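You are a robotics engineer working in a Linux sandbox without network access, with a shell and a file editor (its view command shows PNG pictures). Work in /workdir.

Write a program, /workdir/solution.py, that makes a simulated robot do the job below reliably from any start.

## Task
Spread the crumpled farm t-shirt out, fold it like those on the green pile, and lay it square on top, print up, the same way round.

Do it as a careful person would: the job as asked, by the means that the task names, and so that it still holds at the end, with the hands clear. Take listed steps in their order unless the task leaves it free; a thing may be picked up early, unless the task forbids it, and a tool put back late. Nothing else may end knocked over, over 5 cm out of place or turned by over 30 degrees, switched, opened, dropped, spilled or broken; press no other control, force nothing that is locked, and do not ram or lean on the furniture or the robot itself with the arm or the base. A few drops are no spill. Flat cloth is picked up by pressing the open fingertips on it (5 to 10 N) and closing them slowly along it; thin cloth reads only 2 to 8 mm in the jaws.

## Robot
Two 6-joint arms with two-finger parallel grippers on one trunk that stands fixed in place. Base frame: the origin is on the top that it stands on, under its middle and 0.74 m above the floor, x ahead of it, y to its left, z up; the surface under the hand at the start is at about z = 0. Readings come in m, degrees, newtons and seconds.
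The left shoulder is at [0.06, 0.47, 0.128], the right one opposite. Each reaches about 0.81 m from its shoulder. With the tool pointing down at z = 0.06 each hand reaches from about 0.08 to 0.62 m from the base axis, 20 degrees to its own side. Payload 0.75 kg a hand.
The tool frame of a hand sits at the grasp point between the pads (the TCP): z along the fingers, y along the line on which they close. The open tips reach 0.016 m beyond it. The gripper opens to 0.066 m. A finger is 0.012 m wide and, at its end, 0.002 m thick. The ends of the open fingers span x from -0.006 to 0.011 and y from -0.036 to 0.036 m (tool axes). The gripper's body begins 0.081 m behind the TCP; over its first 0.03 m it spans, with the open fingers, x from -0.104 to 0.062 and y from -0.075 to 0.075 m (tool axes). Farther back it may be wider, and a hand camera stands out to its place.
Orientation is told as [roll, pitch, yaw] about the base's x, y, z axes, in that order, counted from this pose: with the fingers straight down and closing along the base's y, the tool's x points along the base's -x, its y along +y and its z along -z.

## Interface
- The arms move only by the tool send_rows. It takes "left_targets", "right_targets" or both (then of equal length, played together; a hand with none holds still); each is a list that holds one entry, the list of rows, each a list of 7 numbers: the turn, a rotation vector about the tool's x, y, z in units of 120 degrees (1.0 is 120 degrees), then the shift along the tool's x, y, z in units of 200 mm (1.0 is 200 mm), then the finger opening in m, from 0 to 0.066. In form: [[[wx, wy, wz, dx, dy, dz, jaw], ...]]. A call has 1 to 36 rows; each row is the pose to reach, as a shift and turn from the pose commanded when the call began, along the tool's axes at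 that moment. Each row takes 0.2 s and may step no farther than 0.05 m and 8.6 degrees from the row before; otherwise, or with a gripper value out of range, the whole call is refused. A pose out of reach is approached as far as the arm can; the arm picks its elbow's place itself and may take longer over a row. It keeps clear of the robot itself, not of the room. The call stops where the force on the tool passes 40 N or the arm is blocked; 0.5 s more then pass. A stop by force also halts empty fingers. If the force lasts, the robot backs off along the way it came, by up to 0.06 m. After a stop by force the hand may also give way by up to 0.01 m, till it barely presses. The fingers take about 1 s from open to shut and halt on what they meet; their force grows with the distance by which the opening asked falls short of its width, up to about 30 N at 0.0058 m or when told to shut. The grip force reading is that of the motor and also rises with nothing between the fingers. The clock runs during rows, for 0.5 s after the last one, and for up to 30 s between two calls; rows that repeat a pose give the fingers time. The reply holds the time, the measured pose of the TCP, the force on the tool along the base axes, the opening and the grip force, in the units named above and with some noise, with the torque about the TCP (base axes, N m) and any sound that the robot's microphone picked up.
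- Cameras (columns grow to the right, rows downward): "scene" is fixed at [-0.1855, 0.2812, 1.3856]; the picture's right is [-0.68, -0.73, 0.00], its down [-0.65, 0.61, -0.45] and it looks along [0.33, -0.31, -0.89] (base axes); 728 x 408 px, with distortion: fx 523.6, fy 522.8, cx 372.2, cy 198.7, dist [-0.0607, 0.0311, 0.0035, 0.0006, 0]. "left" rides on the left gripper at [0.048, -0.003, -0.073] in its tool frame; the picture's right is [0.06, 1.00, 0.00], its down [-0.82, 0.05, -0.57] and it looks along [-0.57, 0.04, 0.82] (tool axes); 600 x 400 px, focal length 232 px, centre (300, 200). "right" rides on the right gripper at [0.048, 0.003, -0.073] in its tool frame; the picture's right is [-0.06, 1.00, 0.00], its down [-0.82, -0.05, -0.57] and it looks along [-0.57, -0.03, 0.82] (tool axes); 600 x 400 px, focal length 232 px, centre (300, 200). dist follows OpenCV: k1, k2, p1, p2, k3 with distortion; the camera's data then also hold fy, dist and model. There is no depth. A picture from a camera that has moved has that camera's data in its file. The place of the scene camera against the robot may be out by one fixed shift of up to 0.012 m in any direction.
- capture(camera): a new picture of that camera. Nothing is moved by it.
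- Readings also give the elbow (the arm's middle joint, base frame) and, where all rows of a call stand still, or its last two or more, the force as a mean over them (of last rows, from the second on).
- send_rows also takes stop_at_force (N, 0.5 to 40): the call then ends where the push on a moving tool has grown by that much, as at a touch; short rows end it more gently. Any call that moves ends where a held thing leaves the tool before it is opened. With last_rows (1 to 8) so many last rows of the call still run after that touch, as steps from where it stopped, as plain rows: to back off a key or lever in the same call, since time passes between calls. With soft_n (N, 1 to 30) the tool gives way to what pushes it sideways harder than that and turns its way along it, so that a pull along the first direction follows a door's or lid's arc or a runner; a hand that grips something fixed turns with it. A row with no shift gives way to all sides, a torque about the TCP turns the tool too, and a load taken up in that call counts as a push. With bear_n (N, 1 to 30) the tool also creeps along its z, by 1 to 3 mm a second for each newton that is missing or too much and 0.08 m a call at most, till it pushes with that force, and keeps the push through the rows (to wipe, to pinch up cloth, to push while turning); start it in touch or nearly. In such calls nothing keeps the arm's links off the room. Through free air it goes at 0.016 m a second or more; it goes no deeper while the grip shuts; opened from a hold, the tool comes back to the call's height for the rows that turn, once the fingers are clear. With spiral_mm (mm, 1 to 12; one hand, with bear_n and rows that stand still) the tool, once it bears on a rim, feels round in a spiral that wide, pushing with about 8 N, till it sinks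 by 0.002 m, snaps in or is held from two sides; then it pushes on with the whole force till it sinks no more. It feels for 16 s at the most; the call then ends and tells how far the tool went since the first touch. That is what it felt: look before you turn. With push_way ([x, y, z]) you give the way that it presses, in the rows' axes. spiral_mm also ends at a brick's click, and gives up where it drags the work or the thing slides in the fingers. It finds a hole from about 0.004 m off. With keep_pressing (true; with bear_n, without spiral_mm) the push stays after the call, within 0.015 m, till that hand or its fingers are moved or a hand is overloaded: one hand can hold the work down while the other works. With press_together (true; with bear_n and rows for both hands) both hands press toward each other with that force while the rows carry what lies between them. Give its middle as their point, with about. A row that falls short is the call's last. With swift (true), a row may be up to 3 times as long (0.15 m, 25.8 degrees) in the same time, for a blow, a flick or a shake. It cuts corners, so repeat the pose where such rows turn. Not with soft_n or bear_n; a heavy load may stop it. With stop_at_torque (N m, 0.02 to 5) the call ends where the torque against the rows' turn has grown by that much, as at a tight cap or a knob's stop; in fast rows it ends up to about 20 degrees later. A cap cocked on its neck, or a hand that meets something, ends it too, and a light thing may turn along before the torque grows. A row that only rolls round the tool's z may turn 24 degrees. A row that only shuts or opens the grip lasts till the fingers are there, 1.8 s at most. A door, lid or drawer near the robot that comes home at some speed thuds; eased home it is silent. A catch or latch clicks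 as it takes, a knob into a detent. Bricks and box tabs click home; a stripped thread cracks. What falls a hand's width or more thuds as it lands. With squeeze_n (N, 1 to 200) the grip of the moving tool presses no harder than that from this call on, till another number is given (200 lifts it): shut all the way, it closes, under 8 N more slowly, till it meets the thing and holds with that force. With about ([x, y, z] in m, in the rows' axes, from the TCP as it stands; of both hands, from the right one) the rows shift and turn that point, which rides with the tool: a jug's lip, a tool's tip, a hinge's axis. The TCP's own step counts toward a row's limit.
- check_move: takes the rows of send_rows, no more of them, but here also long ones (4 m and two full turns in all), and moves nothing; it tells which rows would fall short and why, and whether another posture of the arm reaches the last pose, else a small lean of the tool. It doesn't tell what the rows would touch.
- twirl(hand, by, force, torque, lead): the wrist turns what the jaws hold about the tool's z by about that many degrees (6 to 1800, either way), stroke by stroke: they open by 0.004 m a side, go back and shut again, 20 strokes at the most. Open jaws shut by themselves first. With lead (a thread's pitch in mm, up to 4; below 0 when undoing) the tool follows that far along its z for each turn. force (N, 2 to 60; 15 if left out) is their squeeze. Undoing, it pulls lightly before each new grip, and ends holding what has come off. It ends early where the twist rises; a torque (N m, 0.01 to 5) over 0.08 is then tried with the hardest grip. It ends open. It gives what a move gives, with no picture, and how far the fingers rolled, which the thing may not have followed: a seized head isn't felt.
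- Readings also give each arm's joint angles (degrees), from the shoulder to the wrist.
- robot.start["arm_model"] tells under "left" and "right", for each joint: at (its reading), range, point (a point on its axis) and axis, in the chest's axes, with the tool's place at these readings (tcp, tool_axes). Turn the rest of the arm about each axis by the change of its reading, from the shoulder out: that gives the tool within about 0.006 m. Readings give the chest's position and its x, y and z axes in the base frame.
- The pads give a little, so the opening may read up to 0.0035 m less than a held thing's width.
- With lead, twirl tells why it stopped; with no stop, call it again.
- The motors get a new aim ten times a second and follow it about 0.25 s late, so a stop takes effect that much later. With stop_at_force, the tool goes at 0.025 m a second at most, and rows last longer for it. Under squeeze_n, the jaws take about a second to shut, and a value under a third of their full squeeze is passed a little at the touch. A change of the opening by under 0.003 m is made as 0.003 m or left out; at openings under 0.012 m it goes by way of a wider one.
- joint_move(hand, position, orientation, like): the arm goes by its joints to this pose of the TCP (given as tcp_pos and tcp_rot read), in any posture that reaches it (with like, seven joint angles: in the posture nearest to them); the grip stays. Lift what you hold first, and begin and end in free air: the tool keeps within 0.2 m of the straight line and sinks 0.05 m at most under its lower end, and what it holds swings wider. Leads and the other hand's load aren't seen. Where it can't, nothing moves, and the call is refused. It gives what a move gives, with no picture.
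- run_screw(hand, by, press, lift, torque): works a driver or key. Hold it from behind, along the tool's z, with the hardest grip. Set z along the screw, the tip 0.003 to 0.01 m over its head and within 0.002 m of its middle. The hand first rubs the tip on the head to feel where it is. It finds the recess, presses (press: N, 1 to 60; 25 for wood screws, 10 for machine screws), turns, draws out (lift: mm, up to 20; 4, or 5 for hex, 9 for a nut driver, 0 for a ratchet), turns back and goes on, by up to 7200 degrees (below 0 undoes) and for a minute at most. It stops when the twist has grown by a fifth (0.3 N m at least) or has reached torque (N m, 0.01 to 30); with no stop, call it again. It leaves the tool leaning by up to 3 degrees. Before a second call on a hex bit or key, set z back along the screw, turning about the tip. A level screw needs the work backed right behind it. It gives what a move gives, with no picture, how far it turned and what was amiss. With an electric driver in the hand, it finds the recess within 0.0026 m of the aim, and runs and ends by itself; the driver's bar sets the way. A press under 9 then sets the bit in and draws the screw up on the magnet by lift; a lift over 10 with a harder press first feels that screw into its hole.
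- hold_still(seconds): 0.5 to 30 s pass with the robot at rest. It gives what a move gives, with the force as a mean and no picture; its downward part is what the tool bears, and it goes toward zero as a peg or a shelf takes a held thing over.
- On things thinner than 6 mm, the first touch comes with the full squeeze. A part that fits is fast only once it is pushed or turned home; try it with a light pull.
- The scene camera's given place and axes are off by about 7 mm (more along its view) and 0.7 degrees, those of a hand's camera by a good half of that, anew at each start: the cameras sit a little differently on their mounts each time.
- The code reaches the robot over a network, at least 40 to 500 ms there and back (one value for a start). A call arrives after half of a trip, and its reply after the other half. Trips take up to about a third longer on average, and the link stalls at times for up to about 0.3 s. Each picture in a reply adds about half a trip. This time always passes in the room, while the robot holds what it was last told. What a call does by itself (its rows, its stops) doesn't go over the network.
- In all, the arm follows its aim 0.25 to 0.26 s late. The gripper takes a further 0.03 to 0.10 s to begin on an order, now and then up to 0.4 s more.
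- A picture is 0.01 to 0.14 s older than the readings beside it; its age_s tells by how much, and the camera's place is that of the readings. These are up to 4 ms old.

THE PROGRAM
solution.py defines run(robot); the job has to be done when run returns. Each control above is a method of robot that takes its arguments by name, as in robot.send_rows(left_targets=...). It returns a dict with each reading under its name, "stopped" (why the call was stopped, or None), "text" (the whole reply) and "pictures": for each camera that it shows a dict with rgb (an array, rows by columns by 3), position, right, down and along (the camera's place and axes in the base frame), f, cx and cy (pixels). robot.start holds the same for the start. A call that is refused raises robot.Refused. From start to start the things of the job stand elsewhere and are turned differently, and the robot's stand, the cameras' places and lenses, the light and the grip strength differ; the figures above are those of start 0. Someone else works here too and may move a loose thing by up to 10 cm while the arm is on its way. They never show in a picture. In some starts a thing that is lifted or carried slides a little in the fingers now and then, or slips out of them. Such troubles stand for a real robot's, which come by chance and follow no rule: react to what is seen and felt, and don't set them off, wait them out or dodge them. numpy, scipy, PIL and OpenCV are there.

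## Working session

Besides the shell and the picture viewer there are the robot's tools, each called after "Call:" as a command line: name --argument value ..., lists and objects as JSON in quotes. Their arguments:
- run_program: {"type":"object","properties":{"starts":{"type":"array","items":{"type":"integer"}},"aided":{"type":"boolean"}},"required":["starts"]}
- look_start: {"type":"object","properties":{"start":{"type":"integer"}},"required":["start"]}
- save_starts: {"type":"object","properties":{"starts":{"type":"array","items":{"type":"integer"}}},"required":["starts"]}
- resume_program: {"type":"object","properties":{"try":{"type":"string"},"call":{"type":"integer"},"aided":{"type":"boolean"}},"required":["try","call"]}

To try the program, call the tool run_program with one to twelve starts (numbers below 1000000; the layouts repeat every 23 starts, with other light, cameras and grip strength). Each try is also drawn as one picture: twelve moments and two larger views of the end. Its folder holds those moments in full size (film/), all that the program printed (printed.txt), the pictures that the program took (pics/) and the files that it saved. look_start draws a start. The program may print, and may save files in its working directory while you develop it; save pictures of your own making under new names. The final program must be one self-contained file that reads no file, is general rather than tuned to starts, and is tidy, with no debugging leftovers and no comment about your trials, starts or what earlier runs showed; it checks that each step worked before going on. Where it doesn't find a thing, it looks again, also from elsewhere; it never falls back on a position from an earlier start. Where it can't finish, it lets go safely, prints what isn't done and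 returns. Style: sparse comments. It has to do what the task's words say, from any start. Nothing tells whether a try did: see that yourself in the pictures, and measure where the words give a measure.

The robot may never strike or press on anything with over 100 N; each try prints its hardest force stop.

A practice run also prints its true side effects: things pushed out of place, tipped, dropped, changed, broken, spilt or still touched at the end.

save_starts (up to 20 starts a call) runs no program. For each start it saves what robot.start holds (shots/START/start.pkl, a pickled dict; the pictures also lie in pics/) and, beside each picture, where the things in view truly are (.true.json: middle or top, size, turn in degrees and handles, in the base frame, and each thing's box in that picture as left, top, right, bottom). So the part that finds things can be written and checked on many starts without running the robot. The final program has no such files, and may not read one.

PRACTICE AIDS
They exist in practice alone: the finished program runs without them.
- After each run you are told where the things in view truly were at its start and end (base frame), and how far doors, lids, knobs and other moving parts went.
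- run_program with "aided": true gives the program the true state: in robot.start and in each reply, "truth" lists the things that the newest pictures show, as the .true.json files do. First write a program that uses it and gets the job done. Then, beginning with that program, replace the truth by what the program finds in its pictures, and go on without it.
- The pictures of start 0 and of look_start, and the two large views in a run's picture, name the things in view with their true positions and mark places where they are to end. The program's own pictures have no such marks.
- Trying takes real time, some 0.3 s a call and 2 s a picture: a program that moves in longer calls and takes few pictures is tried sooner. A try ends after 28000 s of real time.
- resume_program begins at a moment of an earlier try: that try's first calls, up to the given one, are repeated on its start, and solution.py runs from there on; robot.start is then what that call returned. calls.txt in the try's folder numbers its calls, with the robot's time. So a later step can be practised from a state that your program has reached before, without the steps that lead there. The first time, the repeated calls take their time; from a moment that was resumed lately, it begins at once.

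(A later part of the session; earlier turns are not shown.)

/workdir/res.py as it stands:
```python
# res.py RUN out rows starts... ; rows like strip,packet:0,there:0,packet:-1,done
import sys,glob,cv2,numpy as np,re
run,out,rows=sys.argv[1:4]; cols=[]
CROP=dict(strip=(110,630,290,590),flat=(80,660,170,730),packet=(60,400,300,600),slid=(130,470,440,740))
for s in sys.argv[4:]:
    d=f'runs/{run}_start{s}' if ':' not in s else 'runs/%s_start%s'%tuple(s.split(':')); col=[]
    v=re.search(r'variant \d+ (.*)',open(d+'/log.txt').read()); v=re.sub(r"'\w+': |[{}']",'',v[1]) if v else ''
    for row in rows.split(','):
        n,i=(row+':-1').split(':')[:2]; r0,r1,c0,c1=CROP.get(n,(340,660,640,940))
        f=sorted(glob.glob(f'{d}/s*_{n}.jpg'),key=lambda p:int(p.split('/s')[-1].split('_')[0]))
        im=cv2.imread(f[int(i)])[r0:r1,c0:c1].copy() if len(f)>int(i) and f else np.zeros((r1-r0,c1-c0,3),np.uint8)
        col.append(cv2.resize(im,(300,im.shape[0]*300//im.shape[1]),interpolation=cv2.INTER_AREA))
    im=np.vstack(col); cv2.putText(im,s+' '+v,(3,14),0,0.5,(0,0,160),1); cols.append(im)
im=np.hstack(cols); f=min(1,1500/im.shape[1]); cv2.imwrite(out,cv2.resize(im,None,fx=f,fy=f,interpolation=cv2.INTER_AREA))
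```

Call:
run_program --starts '[0,2,3,4,5,6,9,10,13,15,17,23]' --aided true

```text
start 0: the program ran to its end; ended at 328 s after 168 calls; force stops 0; side effects: none; picture: runs/023_start0/film.png
truly, at the start (base frame, m): green farm t-shirt middle [0.224, 0.186, 0.036], its own corners (two of the hem, then the upper outer ends) [[0.203, 0.164, 0.002], [0.225, 0.214, 0.002], [0.215, 0.273, 0.001], [0.266, 0.142, 0.001]], the middle of its top edge [0.216, 0.228, 0.056], 17% lying open; castings tin middle [0.552, -0.46, 0.37], turned -82.0 degrees; castings tin middle [0.544, -0.388, 0.37], turned -83.0 degrees; castings tin middle [0.551, -0.316, 0.37], turned -94.0 degrees; castings tin middle [0.545, -0.244, 0.37], turned -99.0 degrees; worm tea bottle middle [0.548, 0.14, 0.395], turned -90.0 degrees; castings tin middle [0.551, -0.172, 0.37], turned -91.0 degrees; folded green t-shirt middle [0.153, -0.233, 0.031], turned -89.0 degrees; folded green t-shirt middle [0.151, -0.23, 0.01], turned -91.0 degrees; worm tea bottle middle [0.549, 0.08, 0.395], turned -99.0 degrees
truly, at the end (base frame, m): green farm t-shirt middle [0.127, -0.232, 0.055], its own corners (two of the hem, then the upper outer ends) [[0.199, -0.185, 0.049], [0.196, -0.288, 0.056], [0.148, -0.204, 0.067], [0.125, -0.209, 0.056]], the middle of its top edge [0.259, -0.232, 0.043], 31% lying open; castings tin middle [0.552, -0.46, 0.37], turned -82.0 degrees; castings tin middle [0.544, -0.388, 0.37], turned -83.0 degrees; folded green t-shirt middle [0.153, -0.233, 0.031], turned -89.0 degrees; castings tin middle [0.551, -0.316, 0.37], turned -94.0 degrees; folded green t-shirt middle [0.151, -0.23, 0.01], turned -91.0 degrees; castings tin middle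 [0.545, -0.244, 0.37], turned -99.0 degrees; castings tin middle [0.551, -0.172, 0.37], turned -91.0 degrees
The shirt lies folded on the pile.

start 2: the program ran to its end; ended at 284 s after 145 calls; force stops 0; side effects: none; picture: runs/023_start2/film.png
truly, at the start (base frame, m): green farm t-shirt middle [0.21, 0.228, 0.036], its own corners (two of the hem, then the upper outer ends) [[0.186, 0.21, 0.002], [0.216, 0.257, 0.002], [0.215, 0.317, 0.001], [0.245, 0.179, 0.001]], the middle of its top edge [0.209, 0.272, 0.056], 17% lying open; castings tin middle [0.594, -0.388, 0.37], turned -83.0 degrees; folded green t-shirt middle [0.203, -0.233, 0.031], turned -89.0 degrees; folded green t-shirt middle [0.201, -0.23, 0.01], turned -91.0 degrees; worm tea bottle middle [0.598, 0.14, 0.395], turned -90.0 degrees
truly, at the end (base frame, m): green farm t-shirt middle [0.178, -0.229, 0.057], its own corners (two of the hem, then the upper outer ends) [[0.232, -0.152, 0.053], [0.238, -0.281, 0.046], [0.233, -0.212, 0.055], [0.191, -0.195, 0.051]], the middle of its top edge [0.314, -0.237, 0.043], 29% lying open; folded green t-shirt middle [0.203, -0.233, 0.031], turned -89.0 degrees; folded green t-shirt middle [0.201, -0.23, 0.01], turned -91.0 degrees; castings tin middle [0.594, -0.388, 0.37], turned -83.0 degrees
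Not done: it is not smooth on the pile

start 3: the program ran to its end; ended at 319 s after 159 calls; force stops 0; side effects: none; picture: runs/023_start3/film.png
truly, at the start (base frame, m): green farm t-shirt middle [0.229, 0.204, 0.036], its own corners (two of the hem, then the upper outer ends) [[0.208, 0.182, 0.002], [0.231, 0.232, 0.002], [0.22, 0.291, 0.001], [0.271, 0.16, 0.001]], the middle of its top edge [0.221, 0.246, 0.056], 17% lying open; worm tea bottle middle [0.548, 0.14, 0.395], turned -90.0 degrees; castings tin middle [0.545, -0.244, 0.37], turned -99.0 degrees; worm tea bottle middle [0.549, 0.08, 0.395], turned -99.0 degrees; castings tin middle [0.551, -0.172, 0.37], turned -91.0 degrees; folded green t-shirt middle [0.153, -0.233, 0.031], turned -89.0 degrees; folded green t-shirt middle [0.151, -0.23, 0.01], turned -91.0 degrees; worm tea bottle middle [0.547, 0.02, 0.395], turned -95.0 degrees
truly, at the end (base frame, m): green farm t-shirt middle [0.134, -0.231, 0.057], its own corners (two of the hem, then the upper outer ends) [[0.221, -0.22, 0.054], [0.208, -0.272, 0.05], [0.157, -0.208, 0.07], [0.14, -0.217, 0.049]], the middle of its top edge [0.255, -0.224, 0.043], 27% lying open; folded green t-shirt middle [0.153, -0.233, 0.031], turned -89.0 degrees; folded green t-shirt middle [0.151, -0.23, 0.01], turned -91.0 degrees; castings tin middle [0.545, -0.244, 0.37], turned -99.0 degrees; castings tin middle [0.551, -0.172, 0.37], turned -91.0 degrees
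The shirt lies folded on the pile.

start 4: the program ran to its end; ended at 275 s after 142 calls; force stops 0; side effects: none; picture: runs/023_start4/film.png
truly, at the start (base frame, m): green farm t-shirt middle [0.274, 0.243, 0.036], its own corners (two of the hem, then the upper outer ends) [[0.255, 0.22, 0.002], [0.273, 0.272, 0.002], [0.257, 0.33, 0.001], [0.32, 0.204, 0.001]], the middle of its top edge [0.262, 0.285, 0.056], 18% lying open; castings tin middle [0.602, -0.46, 0.37], turned -82.0 degrees; castings tin middle [0.594, -0.388, 0.37], turned -83.0 degrees; castings tin middle [0.601, -0.316, 0.37], turned -94.0 degrees; castings tin middle [0.595, -0.244, 0.37], turned -99.0 degrees; folded green t-shirt middle [0.203, -0.233, 0.031], turned -89.0 degrees; folded green t-shirt middle [0.201, -0.23, 0.01], turned -91.0 degrees; castings tin middle [0.601, -0.172, 0.37], turned -91.0 degrees; worm tea bottle middle [0.597, 0.02, 0.395], turned -95.0 degrees
truly, at the end (base frame, m): green farm t-shirt middle [0.183, -0.226, 0.057], its own corners (two of the hem, then the upper outer ends) [[0.264, -0.191, 0.047], [0.251, -0.299, 0.046], [0.203, -0.211, 0.066], [0.169, -0.212, 0.05]], the middle of its top edge [0.316, -0.23, 0.044], 27% lying open; folded green t-shirt middle [0.203, -0.233, 0.031], turned -89.0 degrees; folded green t-shirt middle [0.201, -0.229, 0.01], turned -91.0 degrees; castings tin middle [0.594, -0.388, 0.37], turned -83.0 degrees; castings tin middle [0.602, -0.46, 0.37], turned -82.0 degrees; castings tin middle [0.601, -0.316, 0.37], turned -94.0 degrees; castings tin middle [0.595, -0.244, 0.37], turned -99.0 degrees; castings tin middle [0.601, -0.172, 0.37], turned -91.0 degrees
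Not done: it is not smooth on the pile

start 5: the program ran to its end; ended at 325 s after 161 calls; force stops 0; side effects: none; picture: runs/023_start5/film.png
truly, at the start (base frame, m): green farm t-shirt middle [0.151, 0.211, 0.036], its own corners (two of the hem, then the upper outer ends) [[0.136, 0.185, 0.002], [0.146, 0.239, 0.002], [0.122, 0.294, 0.001], [0.203, 0.179, 0.001]], the middle of its top edge [0.133, 0.25, 0.056], 17% lying open; castings tin middle [0.552, -0.46, 0.37], turned -82.0 degrees; castings tin middle [0.544, -0.388, 0.37], turned -83.0 degrees; castings tin middle [0.551, -0.316, 0.37], turned -94.0 degrees; worm tea bottle middle [0.548, 0.14, 0.395], turned -90.0 degrees; castings tin middle [0.545, -0.244, 0.37], turned -99.0 degrees; worm tea bottle middle [0.549, 0.08, 0.395], turned -99.0 degrees; castings tin middle [0.551, -0.172, 0.37], turned -91.0 degrees; folded green t-shirt middle [0.153, -0.233, 0.031], turned -89.0 degrees; folded green t-shirt middle [0.151, -0.23, 0.01], turned -91.0 degrees; worm tea bottle middle [0.547, 0.02, 0.395], turned -95.0 degrees; worm tea bottle middle [0.546, -0.1, 0.395], turned -82.0 degrees
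truly, at the end (base frame, m): green farm t-shirt middle [0.123, -0.226, 0.056], its own corners (two of the hem, then the upper outer ends) [[0.201, -0.176, 0.058], [0.192, -0.323, 0.048], [0.148, -0.213, 0.048], [0.159, -0.203, 0.052]], the middle of its top edge [0.25, -0.221, 0.043], 30% lying open; castings tin middle [0.544, -0.388, 0.37], turned -83.0 degrees; castings tin middle [0.552, -0.46, 0.37], turned -82.0 degrees; folded green t-shirt middle [0.153, -0.233, 0.031], turned -89.0 degrees; folded green t-shirt middle [0.151, -0.23, 0.01], turned -91.0 degrees; castings tin middle [0.551, -0.316, 0.37], turned -94.0 degrees; castings tin middle [0.545, -0.244, 0.37], turned -99.0 degrees; castings tin middle [0.551, -0.172, 0.37], turned -91.0 degrees
Not done: something sticks out of it

start 6: the program ran to its end; ended at 390 s after 195 calls; force stops 0; side effects: none; picture: runs/023_start6/film.png
truly, at the start (base frame, m): green farm t-shirt middle [0.189, 0.205, 0.036], its own corners (two of the hem, then the upper outer ends) [[0.182, 0.176, 0.002], [0.177, 0.231, 0.002], [0.138, 0.277, 0.001], [0.248, 0.189, 0.001]], the middle of its top edge [0.161, 0.238, 0.056], 17% lying open; castings tin middle [0.552, -0.46, 0.37], turned -82.0 degrees; castings tin middle [0.544, -0.388, 0.37], turned -83.0 degrees; castings tin middle [0.551, -0.316, 0.37], turned -94.0 degrees; worm tea bottle middle [0.548, 0.14, 0.395], turned -90.0 degrees; castings tin middle [0.545, -0.244, 0.37], turned -99.0 degrees; worm tea bottle middle [0.549, 0.08, 0.395], turned -99.0 degrees; castings tin middle [0.551, -0.172, 0.37], turned -91.0 degrees; folded green t-shirt middle [0.153, -0.233, 0.031], turned -89.0 degrees; worm tea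 bottle middle [0.547, 0.02, 0.395], turned -95.0 degrees; folded green t-shirt middle [0.151, -0.23, 0.01], turned -91.0 degrees; worm tea bottle middle [0.546, -0.1, 0.395], turned -82.0 degrees
truly, at the end (base frame, m): green farm t-shirt middle [0.134, -0.234, 0.057], its own corners (two of the hem, then the upper outer ends) [[0.197, -0.172, 0.057], [0.21, -0.28, 0.052], [0.181, -0.222, 0.063], [0.178, -0.232, 0.047]], the middle of its top edge [0.257, -0.231, 0.043], 27% lying open; castings tin middle [0.544, -0.388, 0.37], turned -83.0 degrees; castings tin middle [0.552, -0.46, 0.37], turned -82.0 degrees; folded green t-shirt middle [0.152, -0.233, 0.031], turned -89.0 degrees; castings tin middle [0.551, -0.316, 0.37], turned -94.0 degrees; folded green t-shirt middle [0.151, -0.23, 0.01], turned -91.0 degrees; castings tin middle [0.545, -0.244, 0.37], turned -99.0 degrees; castings tin middle [0.551, -0.172, 0.37], turned -91.0 degrees
Not done: something sticks out of it; it is not smooth on the pile

start 9: the program ran to its end; ended at 307 s after 145 calls; force stops 0; side effects: none; picture: runs/023_start9/film.png
truly, at the start (base frame, m): green farm t-shirt middle [0.2, 0.182, 0.036], its own corners (two of the hem, then the upper outer ends) [[0.184, 0.157, 0.002], [0.196, 0.211, 0.002], [0.173, 0.266, 0.001], [0.251, 0.149, 0.001]], the middle of its top edge [0.183, 0.223, 0.056], 18% lying open; castings tin middle [0.552, -0.46, 0.37], turned -82.0 degrees; castings tin middle [0.544, -0.388, 0.37], turned -83.0 degrees; castings tin middle [0.551, -0.316, 0.37], turned -94.0 degrees; castings tin middle [0.545, -0.244, 0.37], turned -99.0 degrees; worm tea bottle middle [0.548, 0.14, 0.395], turned -90.0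 degrees; castings tin middle [0.551, -0.172, 0.37], turned -91.0 degrees; worm tea bottle middle [0.549, 0.08, 0.395], turned -99.0 degrees; folded green t-shirt middle [0.153, -0.233, 0.031], turned -89.0 degrees; folded green t-shirt middle [0.151, -0.23, 0.01], turned -91.0 degrees; worm tea bottle middle [0.546, -0.1, 0.395], turned -82.0 degrees
truly, at the end (base frame, m): green farm t-shirt middle [0.278, 0.148, 0.004], its own corners (two of the hem, then the upper outer ends) [[0.499, 0.28, 0.016], [0.497, -0.002, 0.011], [0.159, -0.08, 0.011], [0.174, 0.385, 0.001]], the middle of its top edge [0.079, 0.145, 0.003], 93% lying open; castings tin middle [0.552, -0.46, 0.37], turned -82.0 degrees; castings tin middle [0.544, -0.388, 0.37], turned -83.0 degrees; folded green t-shirt middle [0.153, -0.233, 0.031], turned -89.0 degrees; castings tin middle [0.551, -0.316, 0.37], turned -94.0 degrees; folded green t-shirt middle [0.151, -0.23, 0.01], turned -91.0 degrees; castings tin middle [0.545, -0.244, 0.37], turned -99.0 degrees; castings tin middle [0.551, -0.172, 0.37], turned -91.0 degrees

start 10: the program ran to its end; ended at 274 s after 143 calls; force stops 0; side effects: none; picture: runs/023_start10/film.png
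truly, at the start (base frame, m): green farm t-shirt middle [0.157, 0.212, 0.036], its own corners (two of the hem, then the upper outer ends) [[0.151, 0.182, 0.002], [0.143, 0.237, 0.002], [0.102, 0.28, 0.001], [0.216, 0.199, 0.001]], the middle of its top edge [0.127, 0.243, 0.056], 17% lying open; castings tin middle [0.552, -0.46, 0.37], turned -82.0 degrees; castings tin middle [0.544, -0.388, 0.37], turned -83.0 degrees; castings tin middle [0.551, -0.316, 0.37], turned -94.0 degrees; castings tin middle [0.545, -0.244, 0.37], turned -99.0 degrees; castings tin middle [0.551, -0.172, 0.37], turned -91.0 degrees; folded green t-shirt middle [0.153, -0.233, 0.031], turned -89.0 degrees; folded green t-shirt middle [0.151, -0.23, 0.01], turned -91.0 degrees; worm tea bottle middle [0.548, 0.14, 0.395], turned -90.0 degrees
truly, at the end (base frame, m): green farm t-shirt middle [0.139, -0.235, 0.055], its own corners (two of the hem, then the upper outer ends) [[0.222, -0.231, 0.045], [0.228, -0.346, 0.032], [0.16, -0.192, 0.066], [0.162, -0.224, 0.049]], the middle of its top edge [0.259, -0.233, 0.043], 29% lying open; castings tin middle [0.552, -0.46, 0.37], turned -82.0 degrees; castings tin middle [0.544, -0.388, 0.37], turned -83.0 degrees; folded green t-shirt middle [0.153, -0.233, 0.031], turned -89.0 degrees; castings tin middle [0.551, -0.316, 0.37], turned -94.0 degrees; folded green t-shirt middle [0.151, -0.23, 0.01], turned -91.0 degrees; castings tin middle [0.545, -0.244, 0.37], turned -99.0 degrees; castings tin middle [0.551, -0.172, 0.37], turned -91.0 degrees
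Not done: its edges are not over the pile's; something sticks out of it

start 13: the program ran to its end; ended at 378 s after 187 calls; force stops 0; side effects: none; picture: runs/023_start13/film.png
truly, at the start (base frame, m): green farm t-shirt middle [0.206, 0.208, 0.036], its own corners (two of the hem, then the upper outer ends) [[0.192, 0.181, 0.002], [0.199, 0.236, 0.002], [0.172, 0.29, 0.001], [0.259, 0.179, 0.001]], the middle of its top edge [0.186, 0.247, 0.056], 17% lying open; castings tin middle [0.552, -0.46, 0.37], turned -82.0 degrees; castings tin middle [0.544, -0.388, 0.37], turned -83.0 degrees; castings tin middle [0.551, -0.316, 0.37], turned -94.0 degrees; castings tin middle [0.545, -0.244, 0.37], turned -99.0 degrees; castings tin middle [0.551, -0.172, 0.37], turned -91.0 degrees; folded green t-shirt middle [0.153, -0.233, 0.031], turned -89.0 degrees; folded green t-shirt middle [0.151, -0.23, 0.01], turned -91.0 degrees; worm tea bottle middle [0.55, -0.04, 0.395], turned -84.0 degrees; worm tea bottle middle [0.546, -0.1, 0.395], turned -82.0 degrees
truly, at the end (base frame, m): green farm t-shirt middle [0.137, -0.227, 0.057], its own corners (two of the hem, then the upper outer ends) [[0.213, -0.161, 0.055], [0.234, -0.254, 0.049], [0.162, -0.184, 0.071], [0.115, -0.191, 0.054]], the middle of its top edge [0.253, -0.236, 0.044], 26% lying open; castings tin middle [0.544, -0.388, 0.37], turned -83.0 degrees; castings tin middle [0.552, -0.46, 0.37], turned -82.0 degrees; folded green t-shirt middle [0.153, -0.233, 0.031], turned -89.0 degrees; castings tin middle [0.551, -0.316, 0.37], turned -94.0 degrees; folded green t-shirt middle [0.151, -0.23, 0.01], turned -91.0 degrees; castings tin middle [0.545, -0.244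, 0.37], turned -99.0 degrees; castings tin middle [0.551, -0.172, 0.37], turned -91.0 degrees
The shirt lies folded on the pile.

start 15: the program ran to its end; ended at 283 s after 146 calls; force stops 0; side effects: none; picture: runs/023_start15/film.png
truly, at the start (base frame, m): green farm t-shirt middle [0.135, 0.247, 0.036], its own corners (two of the hem, then the upper outer ends) [[0.122, 0.219, 0.002], [0.127, 0.274, 0.002], [0.099, 0.327, 0.001], [0.189, 0.219, 0.001]], the middle of its top edge [0.114, 0.285, 0.056], 17% lying open; castings tin middle [0.552, -0.46, 0.37], turned -82.0 degrees; castings tin middle [0.544, -0.388, 0.37], turned -83.0 degrees; castings tin middle [0.551, -0.316, 0.37], turned -94.0 degrees; castings tin middle [0.545, -0.244, 0.37], turned -99.0 degrees; worm tea bottle middle [0.548, 0.14, 0.395], turned -90.0 degrees; castings tin middle [0.551, -0.172, 0.37], turned -91.0 degrees; folded green t-shirt middle [0.153, -0.233, 0.031], turned -89.0 degrees; worm tea bottle middle [0.549, 0.08, 0.395], turned -99.0 degrees; folded green t-shirt middle [0.151, -0.23, 0.01], turned -91.0 degrees; worm tea bottle middle [0.546, -0.1, 0.395], turned -82.0 degrees
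truly, at the end (base frame, m): green farm t-shirt middle [0.126, -0.233, 0.055], its own corners (two of the hem, then the upper outer ends) [[0.195, -0.189, 0.048], [0.193, -0.284, 0.053], [0.113, -0.246, 0.046], [0.152, -0.22, 0.047]], the middle of its top edge [0.266, -0.228, 0.043], 32% lying open; castings tin middle [0.544, -0.388, 0.37], turned -83.0 degrees; castings tin middle [0.552, -0.46, 0.37], turned -82.0 degrees; folded green t-shirt middle [0.153, -0.233, 0.031], turned -89.0 degrees; castings tin middle [0.551, -0.316, 0.37], turned -94.0 degrees; folded green t-shirt middle [0.151, -0.23, 0.01], turned -91.0 degrees; castings tin middle [0.545, -0.244, 0.37], turned -99.0 degrees; castings tin middle [0.551, -0.172, 0.37], turned -91.0 degrees
Not done: it is not smooth on the pile

start 17: the program ran to its end; ended at 369 s after 166 calls; force stops 0; side effects: none; picture: runs/023_start17/film.png
truly, at the start (base frame, m): green farm t-shirt middle [0.225, 0.185, 0.036], its own corners (two of the hem, then the upper outer ends) [[0.211, 0.158, 0.002], [0.218, 0.213, 0.002], [0.19, 0.266, 0.001], [0.279, 0.157, 0.001]], the middle of its top edge [0.204, 0.224, 0.056], 18% lying open; worm tea bottle middle [0.548, 0.14, 0.395], turned -90.0 degrees; worm tea bottle middle [0.549, 0.08, 0.395], turned -99.0 degrees; folded green t-shirt middle [0.153, -0.233, 0.031], turned -89.0 degrees; folded green t-shirt middle [0.151, -0.23, 0.01], turned -91.0 degrees; worm tea bottle middle [0.547, 0.02, 0.395], turned -95.0 degrees; worm tea bottle middle [0.546, -0.1, 0.395], turned -82.0 degrees
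truly, at the end (base frame, m): green farm t-shirt middle [0.143, -0.246, 0.054], its own corners (two of the hem, then the upper outer ends) [[0.232, -0.267, 0.052], [0.195, -0.335, 0.026], [0.184, -0.277, 0.057], [0.179, -0.246, 0.054]], the middle of its top edge [0.259, -0.214, 0.05], 31% lying open; folded green t-shirt middle [0.153, -0.233, 0.031], turned -89.0 degrees; folded green t-shirt middle [0.151, -0.23, 0.01], turned -91.0 degrees
Not done: its edges are not over the pile's; it is wider than the pile; something sticks out of it

start 23: the program ran to its end; ended at 360 s after 166 calls; force stops 0; side effects: none; picture: runs/023_start23/film.png
truly, at the start (base frame, m): green farm t-shirt middle [0.224, 0.186, 0.036], its own corners (two of the hem, then the upper outer ends) [[0.203, 0.164, 0.002], [0.225, 0.214, 0.002], [0.215, 0.273, 0.001], [0.266, 0.142, 0.001]], the middle of its top edge [0.216, 0.228, 0.056], 17% lying open; castings tin middle [0.552, -0.46, 0.37], turned -82.0 degrees; castings tin middle [0.544, -0.388, 0.37], turned -83.0 degrees; castings tin middle [0.551, -0.316, 0.37], turned -94.0 degrees; castings tin middle [0.545, -0.244, 0.37], turned -99.0 degrees; castings tin middle [0.551, -0.172, 0.37], turned -91.0 degrees; worm tea bottle middle [0.549, 0.08, 0.395], turned -99.0 degrees; folded green t-shirt middle [0.153, -0.233, 0.031], turned -89.0 degrees; folded green t-shirt middle [0.151, -0.23, 0.01], turned -91.0 degrees; worm tea bottle middle [0.547, 0.02, 0.395], turned -95.0 degrees
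truly, at the end (base frame, m): green farm t-shirt middle [0.125, -0.239, 0.055], its own corners (two of the hem, then the upper outer ends) [[0.215, -0.228, 0.047], [0.208, -0.288, 0.049], [0.134, -0.196, 0.071], [0.15, -0.219, 0.046]], the middle of its top edge [0.246, -0.245, 0.044], 27% lying open; castings tin middle [0.552, -0.46, 0.37], turned -82.0 degrees; castings tin middle [0.544, -0.388, 0.37], turned -83.0 degrees; folded green t-shirt middle [0.151, -0.233, 0.031], turned -89.0 degrees; castings tin middle [0.551, -0.316, 0.37], turned -94.0 degrees; folded green t-shirt middle [0.151, -0.23, 0.01], turned -91.0 degrees; castings tin middle [0.545, -0.244, 0.37], turned -99.0 degrees; castings tin middle [0.551, -0.172, 0.37], turned -91.0 degrees
Not done: it is not in the middle of the pile
```

```bash
cd /workdir; python /tmp/fit.py | grep ^023; python truth.py 023 0 2 3 4 5 6 10 13 15 17 23 | cut -c1-260; grep -H "^FAULTS\|^PACKET" runs/023_start*/log.txt | cut -c6-200; python res.py 023 /tmp/a.jpg strip,packet,done 0 2 3 4 5 6; python res.py 023 /tmp/b.jpg strip,packet,done 10 13 15 17 23
```

```text
023_start0   R 194   21 [59 83 88 87 85 81 78] L 222  nan [74 79 82 83 83 82 78] S 165 P 182 aside  -13 like 0.89 top 46
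023_start2   R 192   25 [103  96  91  87  87  86  76] L 200    6 [52 65 74 76 80 83 76] S 163 P 174 aside  -16 like 0.93 top 60
023_start3   R 238    3 [66 88 91 95 94 92 88] L 179   19 [66 69 72 70 68 71 67] S 161 P 175 aside   -3 like 0.95 top 45
023_start4   R 238   -1 [92 92 87 84 85 83 78] L 184   12 [71 63 73 72 72 73 68] S 157 P 172 aside    2 like 0.94 top 54
023_start5   R 237   -8 [82 91 89 89 87 84 80] L 184    2 [68 76 80 77 77 77 72] S 163 P 180 aside    2 like 0.91 top 47
023_start6   R 188   19 [92 97 95 95 96 90 82] L 230   -6 [64 61 62 62 67 70 71] S 159 P 181 aside   -6 like 0.94 top 48
023_start10  R 241   -2 [70 91 90 88 87 81 77] L 212   -7 [69 73 75 73 73 73 69] S 160 P 184 aside   -5 like 0.96 top 47
023_start13  R 236   -5 [101  95  76  77  76  74  68] L 229    1 [57 69 74 75 75 79 82] S 154 P 175 aside   -6 like 0.94 top 49
023_start15  R 236   -6 [72 94 92 89 85 78 77] L 203   10 [82 95 82 73 75 76 76] S 169 P 194 aside   -4 like 0.85 top 53
023_start17  R 195   34 [ 86  94  97  97 101 100 104] L 235   -2 [63 66 69 68 70 73 77] S 169 P 197 aside    6 like 0.95 top 46
023_start23  R 193   28 [61 85 86 88 86 80 70] L 235   -7 [79 87 83 79 78 77 79] S 166 P 176 aside  -23 like 0.94 top 59
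0 [0.218 0.182] top 0.046 0.041 open 0.28 0.31 corners FL FR NR NL [[-42, 10], [-26, -12], [-8, 10], [11, -18]] neck [106.   1.] 0.93 [ 0.002 -0.01   0.   ] box [-0.004  0.002  2.698] [0.226 0.203] out 0.006 far left near right [0.011 0.019 0.012 0.015]
2 [0.229 0.174] top 0.06 0.048 open 0.29 0.29 corners FL FR NR NL [[-24, -5], [-17, -25], [16, -17], [-3, -6]] neck [111.  -4.] 0.86 [  0.011  -0.011 -12.   ] box [-0.002  0.004 -0.724] [0.235 0.181] out 0.007 far left near right [0.015 0.01  0.014 0.005]
3 [0.211 0.175] top 0.045 0.041 open 0.26 0.27 corners FL FR NR NL [[-30, -3], [-28, -20], [-8, -3], [-5, -9]] neck [102.   9.] 0.91 [-0.002  0.005 -5.   ] box [ 0.001  0.002 -1.358] [0.212 0.19 ] out 0.004 far left near right [0.006 0.008 0.002 0.007]
4 [0.229 0.172] top 0.054 0.047 open 0.26 0.27 corners FL FR NR NL [[-15, -17], [-28, -17], [2, -13], [-5, -4]] neck [113.   3.] 0.88 [ 0.006  0.009 -8.   ] box [ 0.004  0.003 -0.27 ] [0.226 0.181] out 0.003 far left near right [ 0.014  0.006  0.005 -0.   ]
5 [0.223 0.18 ] top 0.047 0.043 open 0.29 0.3 corners FL FR NR NL [[-44, 10], [-48, -1], [12, -18], [9, 1]] neck [97. 12.] 0.93 [-0.005  0.009 -4.   ] box [-0.009  0.003 -0.202] [0.22  0.189] out 0.013 far left near right [-0.002  0.013  0.014  0.014]
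6 [0.218 0.181] top 0.048 0.042 open 0.27 0.27 corners FL FR NR NL [[-31, 5], [-21, -21], [-5, -13], [-1, -21]] neck [105.   2.] 0.88 [ 0.01  -0.003 -3.   ] box [-0.002  0.001  1.409] [0.223 0.177] out 0.012 far left near right [0.012 0.01  0.007 0.009]
10 [0.211 0.184] top 0.047 0.039 open 0.27 0.29 corners FL FR NR NL [[-27, -9], [-39, 28], [-5, -1], [-18, -14]] neck [106.   0.] 0.92 [-0.    -0.006 -5.   ] box [-0.    -0.002 -0.856] [0.22  0.203] out 0.013 far left near right [0.008 0.01  0.005 0.027]
13 [0.209 0.175] top 0.049 0.046 open 0.25 0.26 corners FL FR NR NL [[-53, 4], [-27, -14], [-16, -14], [2, -22]] neck [100.  -3.] 0.93 [-0.007 -0.014 -3.   ] box [-0.003 -0.001  0.392] [0.219 0.182] out 0.006 far left near right [0.007 0.005 0.005 0.004]
15 [0.231 0.194] top 0.053 0.039 open 0.31 0.32 corners FL FR NR NL [[-20, -3], [-22, -12], [1, 8], [-4, -4]] neck [113.   5.] 0.86 [ 0.01  -0.002 -2.   ] box [ 0.    -0.002  1.33 ] [0.235 0.199] out 0.004 far left near right [0.017 0.009 0.011 0.014]
17 [0.218 0.197] top 0.046 0.037 open 0.3 0.31 corners FL FR NR NL [[-40, 27], [-44, 16], [1, 2], [-30, 4]] neck [106.  19.] 0.91 [ 0.002  0.009 -1.   ] box [ 0.002 -0.003 -2.088] [0.214 0.217] out 0.012 far left near right [0.014 0.026 0.003 0.027]
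23 [0.208 0.176] top 0.059 0.046 open 0.26 0.27 corners FL FR NR NL [[-50, -5], [-40, -3], [2, 8], [-1, -20]] neck [ 95. -12.] 0.92 [-0.01  -0.025 -6.   ] box [-0.008 -0.005  0.804] [0.217 0.19 ] out 0.003 far left near right [0.001 0.002 0.01  0.014]
023_start0/log.txt:PACKET [0.437 0.154] -3.6 [0.218 0.182] beyond 0.009 print [ 0.006 -0.013 -1.   ] 0.89 fill 0.98
023_start0/log.txt:FAULTS []
023_start10/log.txt:PACKET [0.423 0.146] -5.3 [0.211 0.184] beyond 0.006 print [-0.004 -0.005 -7.   ] 0.96 fill 0.99
023_start10/log.txt:FAULTS []
023_start13/log.txt:PACKET [0.432 0.117] -4.2 [0.209 0.175] beyond 0.005 print [-0.004 -0.006 -3.   ] 0.94 fill 0.99
023_start13/log.txt:FAULTS []
023_start15/log.txt:PACKET [0.449 0.143] 2.1 [0.231 0.194] beyond 0.004 print [ 0.004 -0.004 -2.   ] 0.85 fill 0.96
023_start15/log.txt:FAULTS []
023_start17/log.txt:PACKET [0.411 0.146] -5.1 [0.218 0.197] beyond 0.004 print [ 0.     0.006 -3.   ] 0.95 fill 0.97
023_start17/log.txt:FAULTS ["it is not of the pile's size"]
023_start2/log.txt:PACKET [0.48  0.119] 3.4 [0.229 0.174] beyond 0.011 print [  0.012  -0.016 -10.   ] 0.93 fill 1.0
023_start2/log.txt:FAULTS []
023_start23/log.txt:PACKET [0.421 0.158] 2.7 [0.208 0.176] beyond 0.004 print [-0.002 -0.023 -7.   ] 0.94 fill 0.98
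023_start23/log.txt:FAULTS ['its collar is not in the middle']
023_start3/log.txt:PACKET [0.4   0.146] 0.8 [0.211 0.175] beyond 0.005 print [-0.002 -0.003 -7.   ] 0.95 fill 0.99
023_start3/log.txt:FAULTS []
023_start4/log.txt:PACKET [0.46  0.125] -0.0 [0.229 0.172] beyond 0.004 print [  0.003   0.002 -10.   ] 0.94 fill 0.95
023_start4/log.txt:FAULTS ['it is not a rectangle']
023_start5/log.txt:PACKET [0.44  0.122] 1.3 [0.223 0.18 ] beyond 0.003 print [-0.002  0.002 -6.   ] 0.91 fill 0.99
023_start5/log.txt:FAULTS []
023_start6/log.txt:PACKET [0.434 0.127] -8.0 [0.218 0.181] beyond 0.004 print [ 0.006 -0.006 -7.   ] 0.94 fill 0.99
023_start6/log.txt:FAULTS []
```

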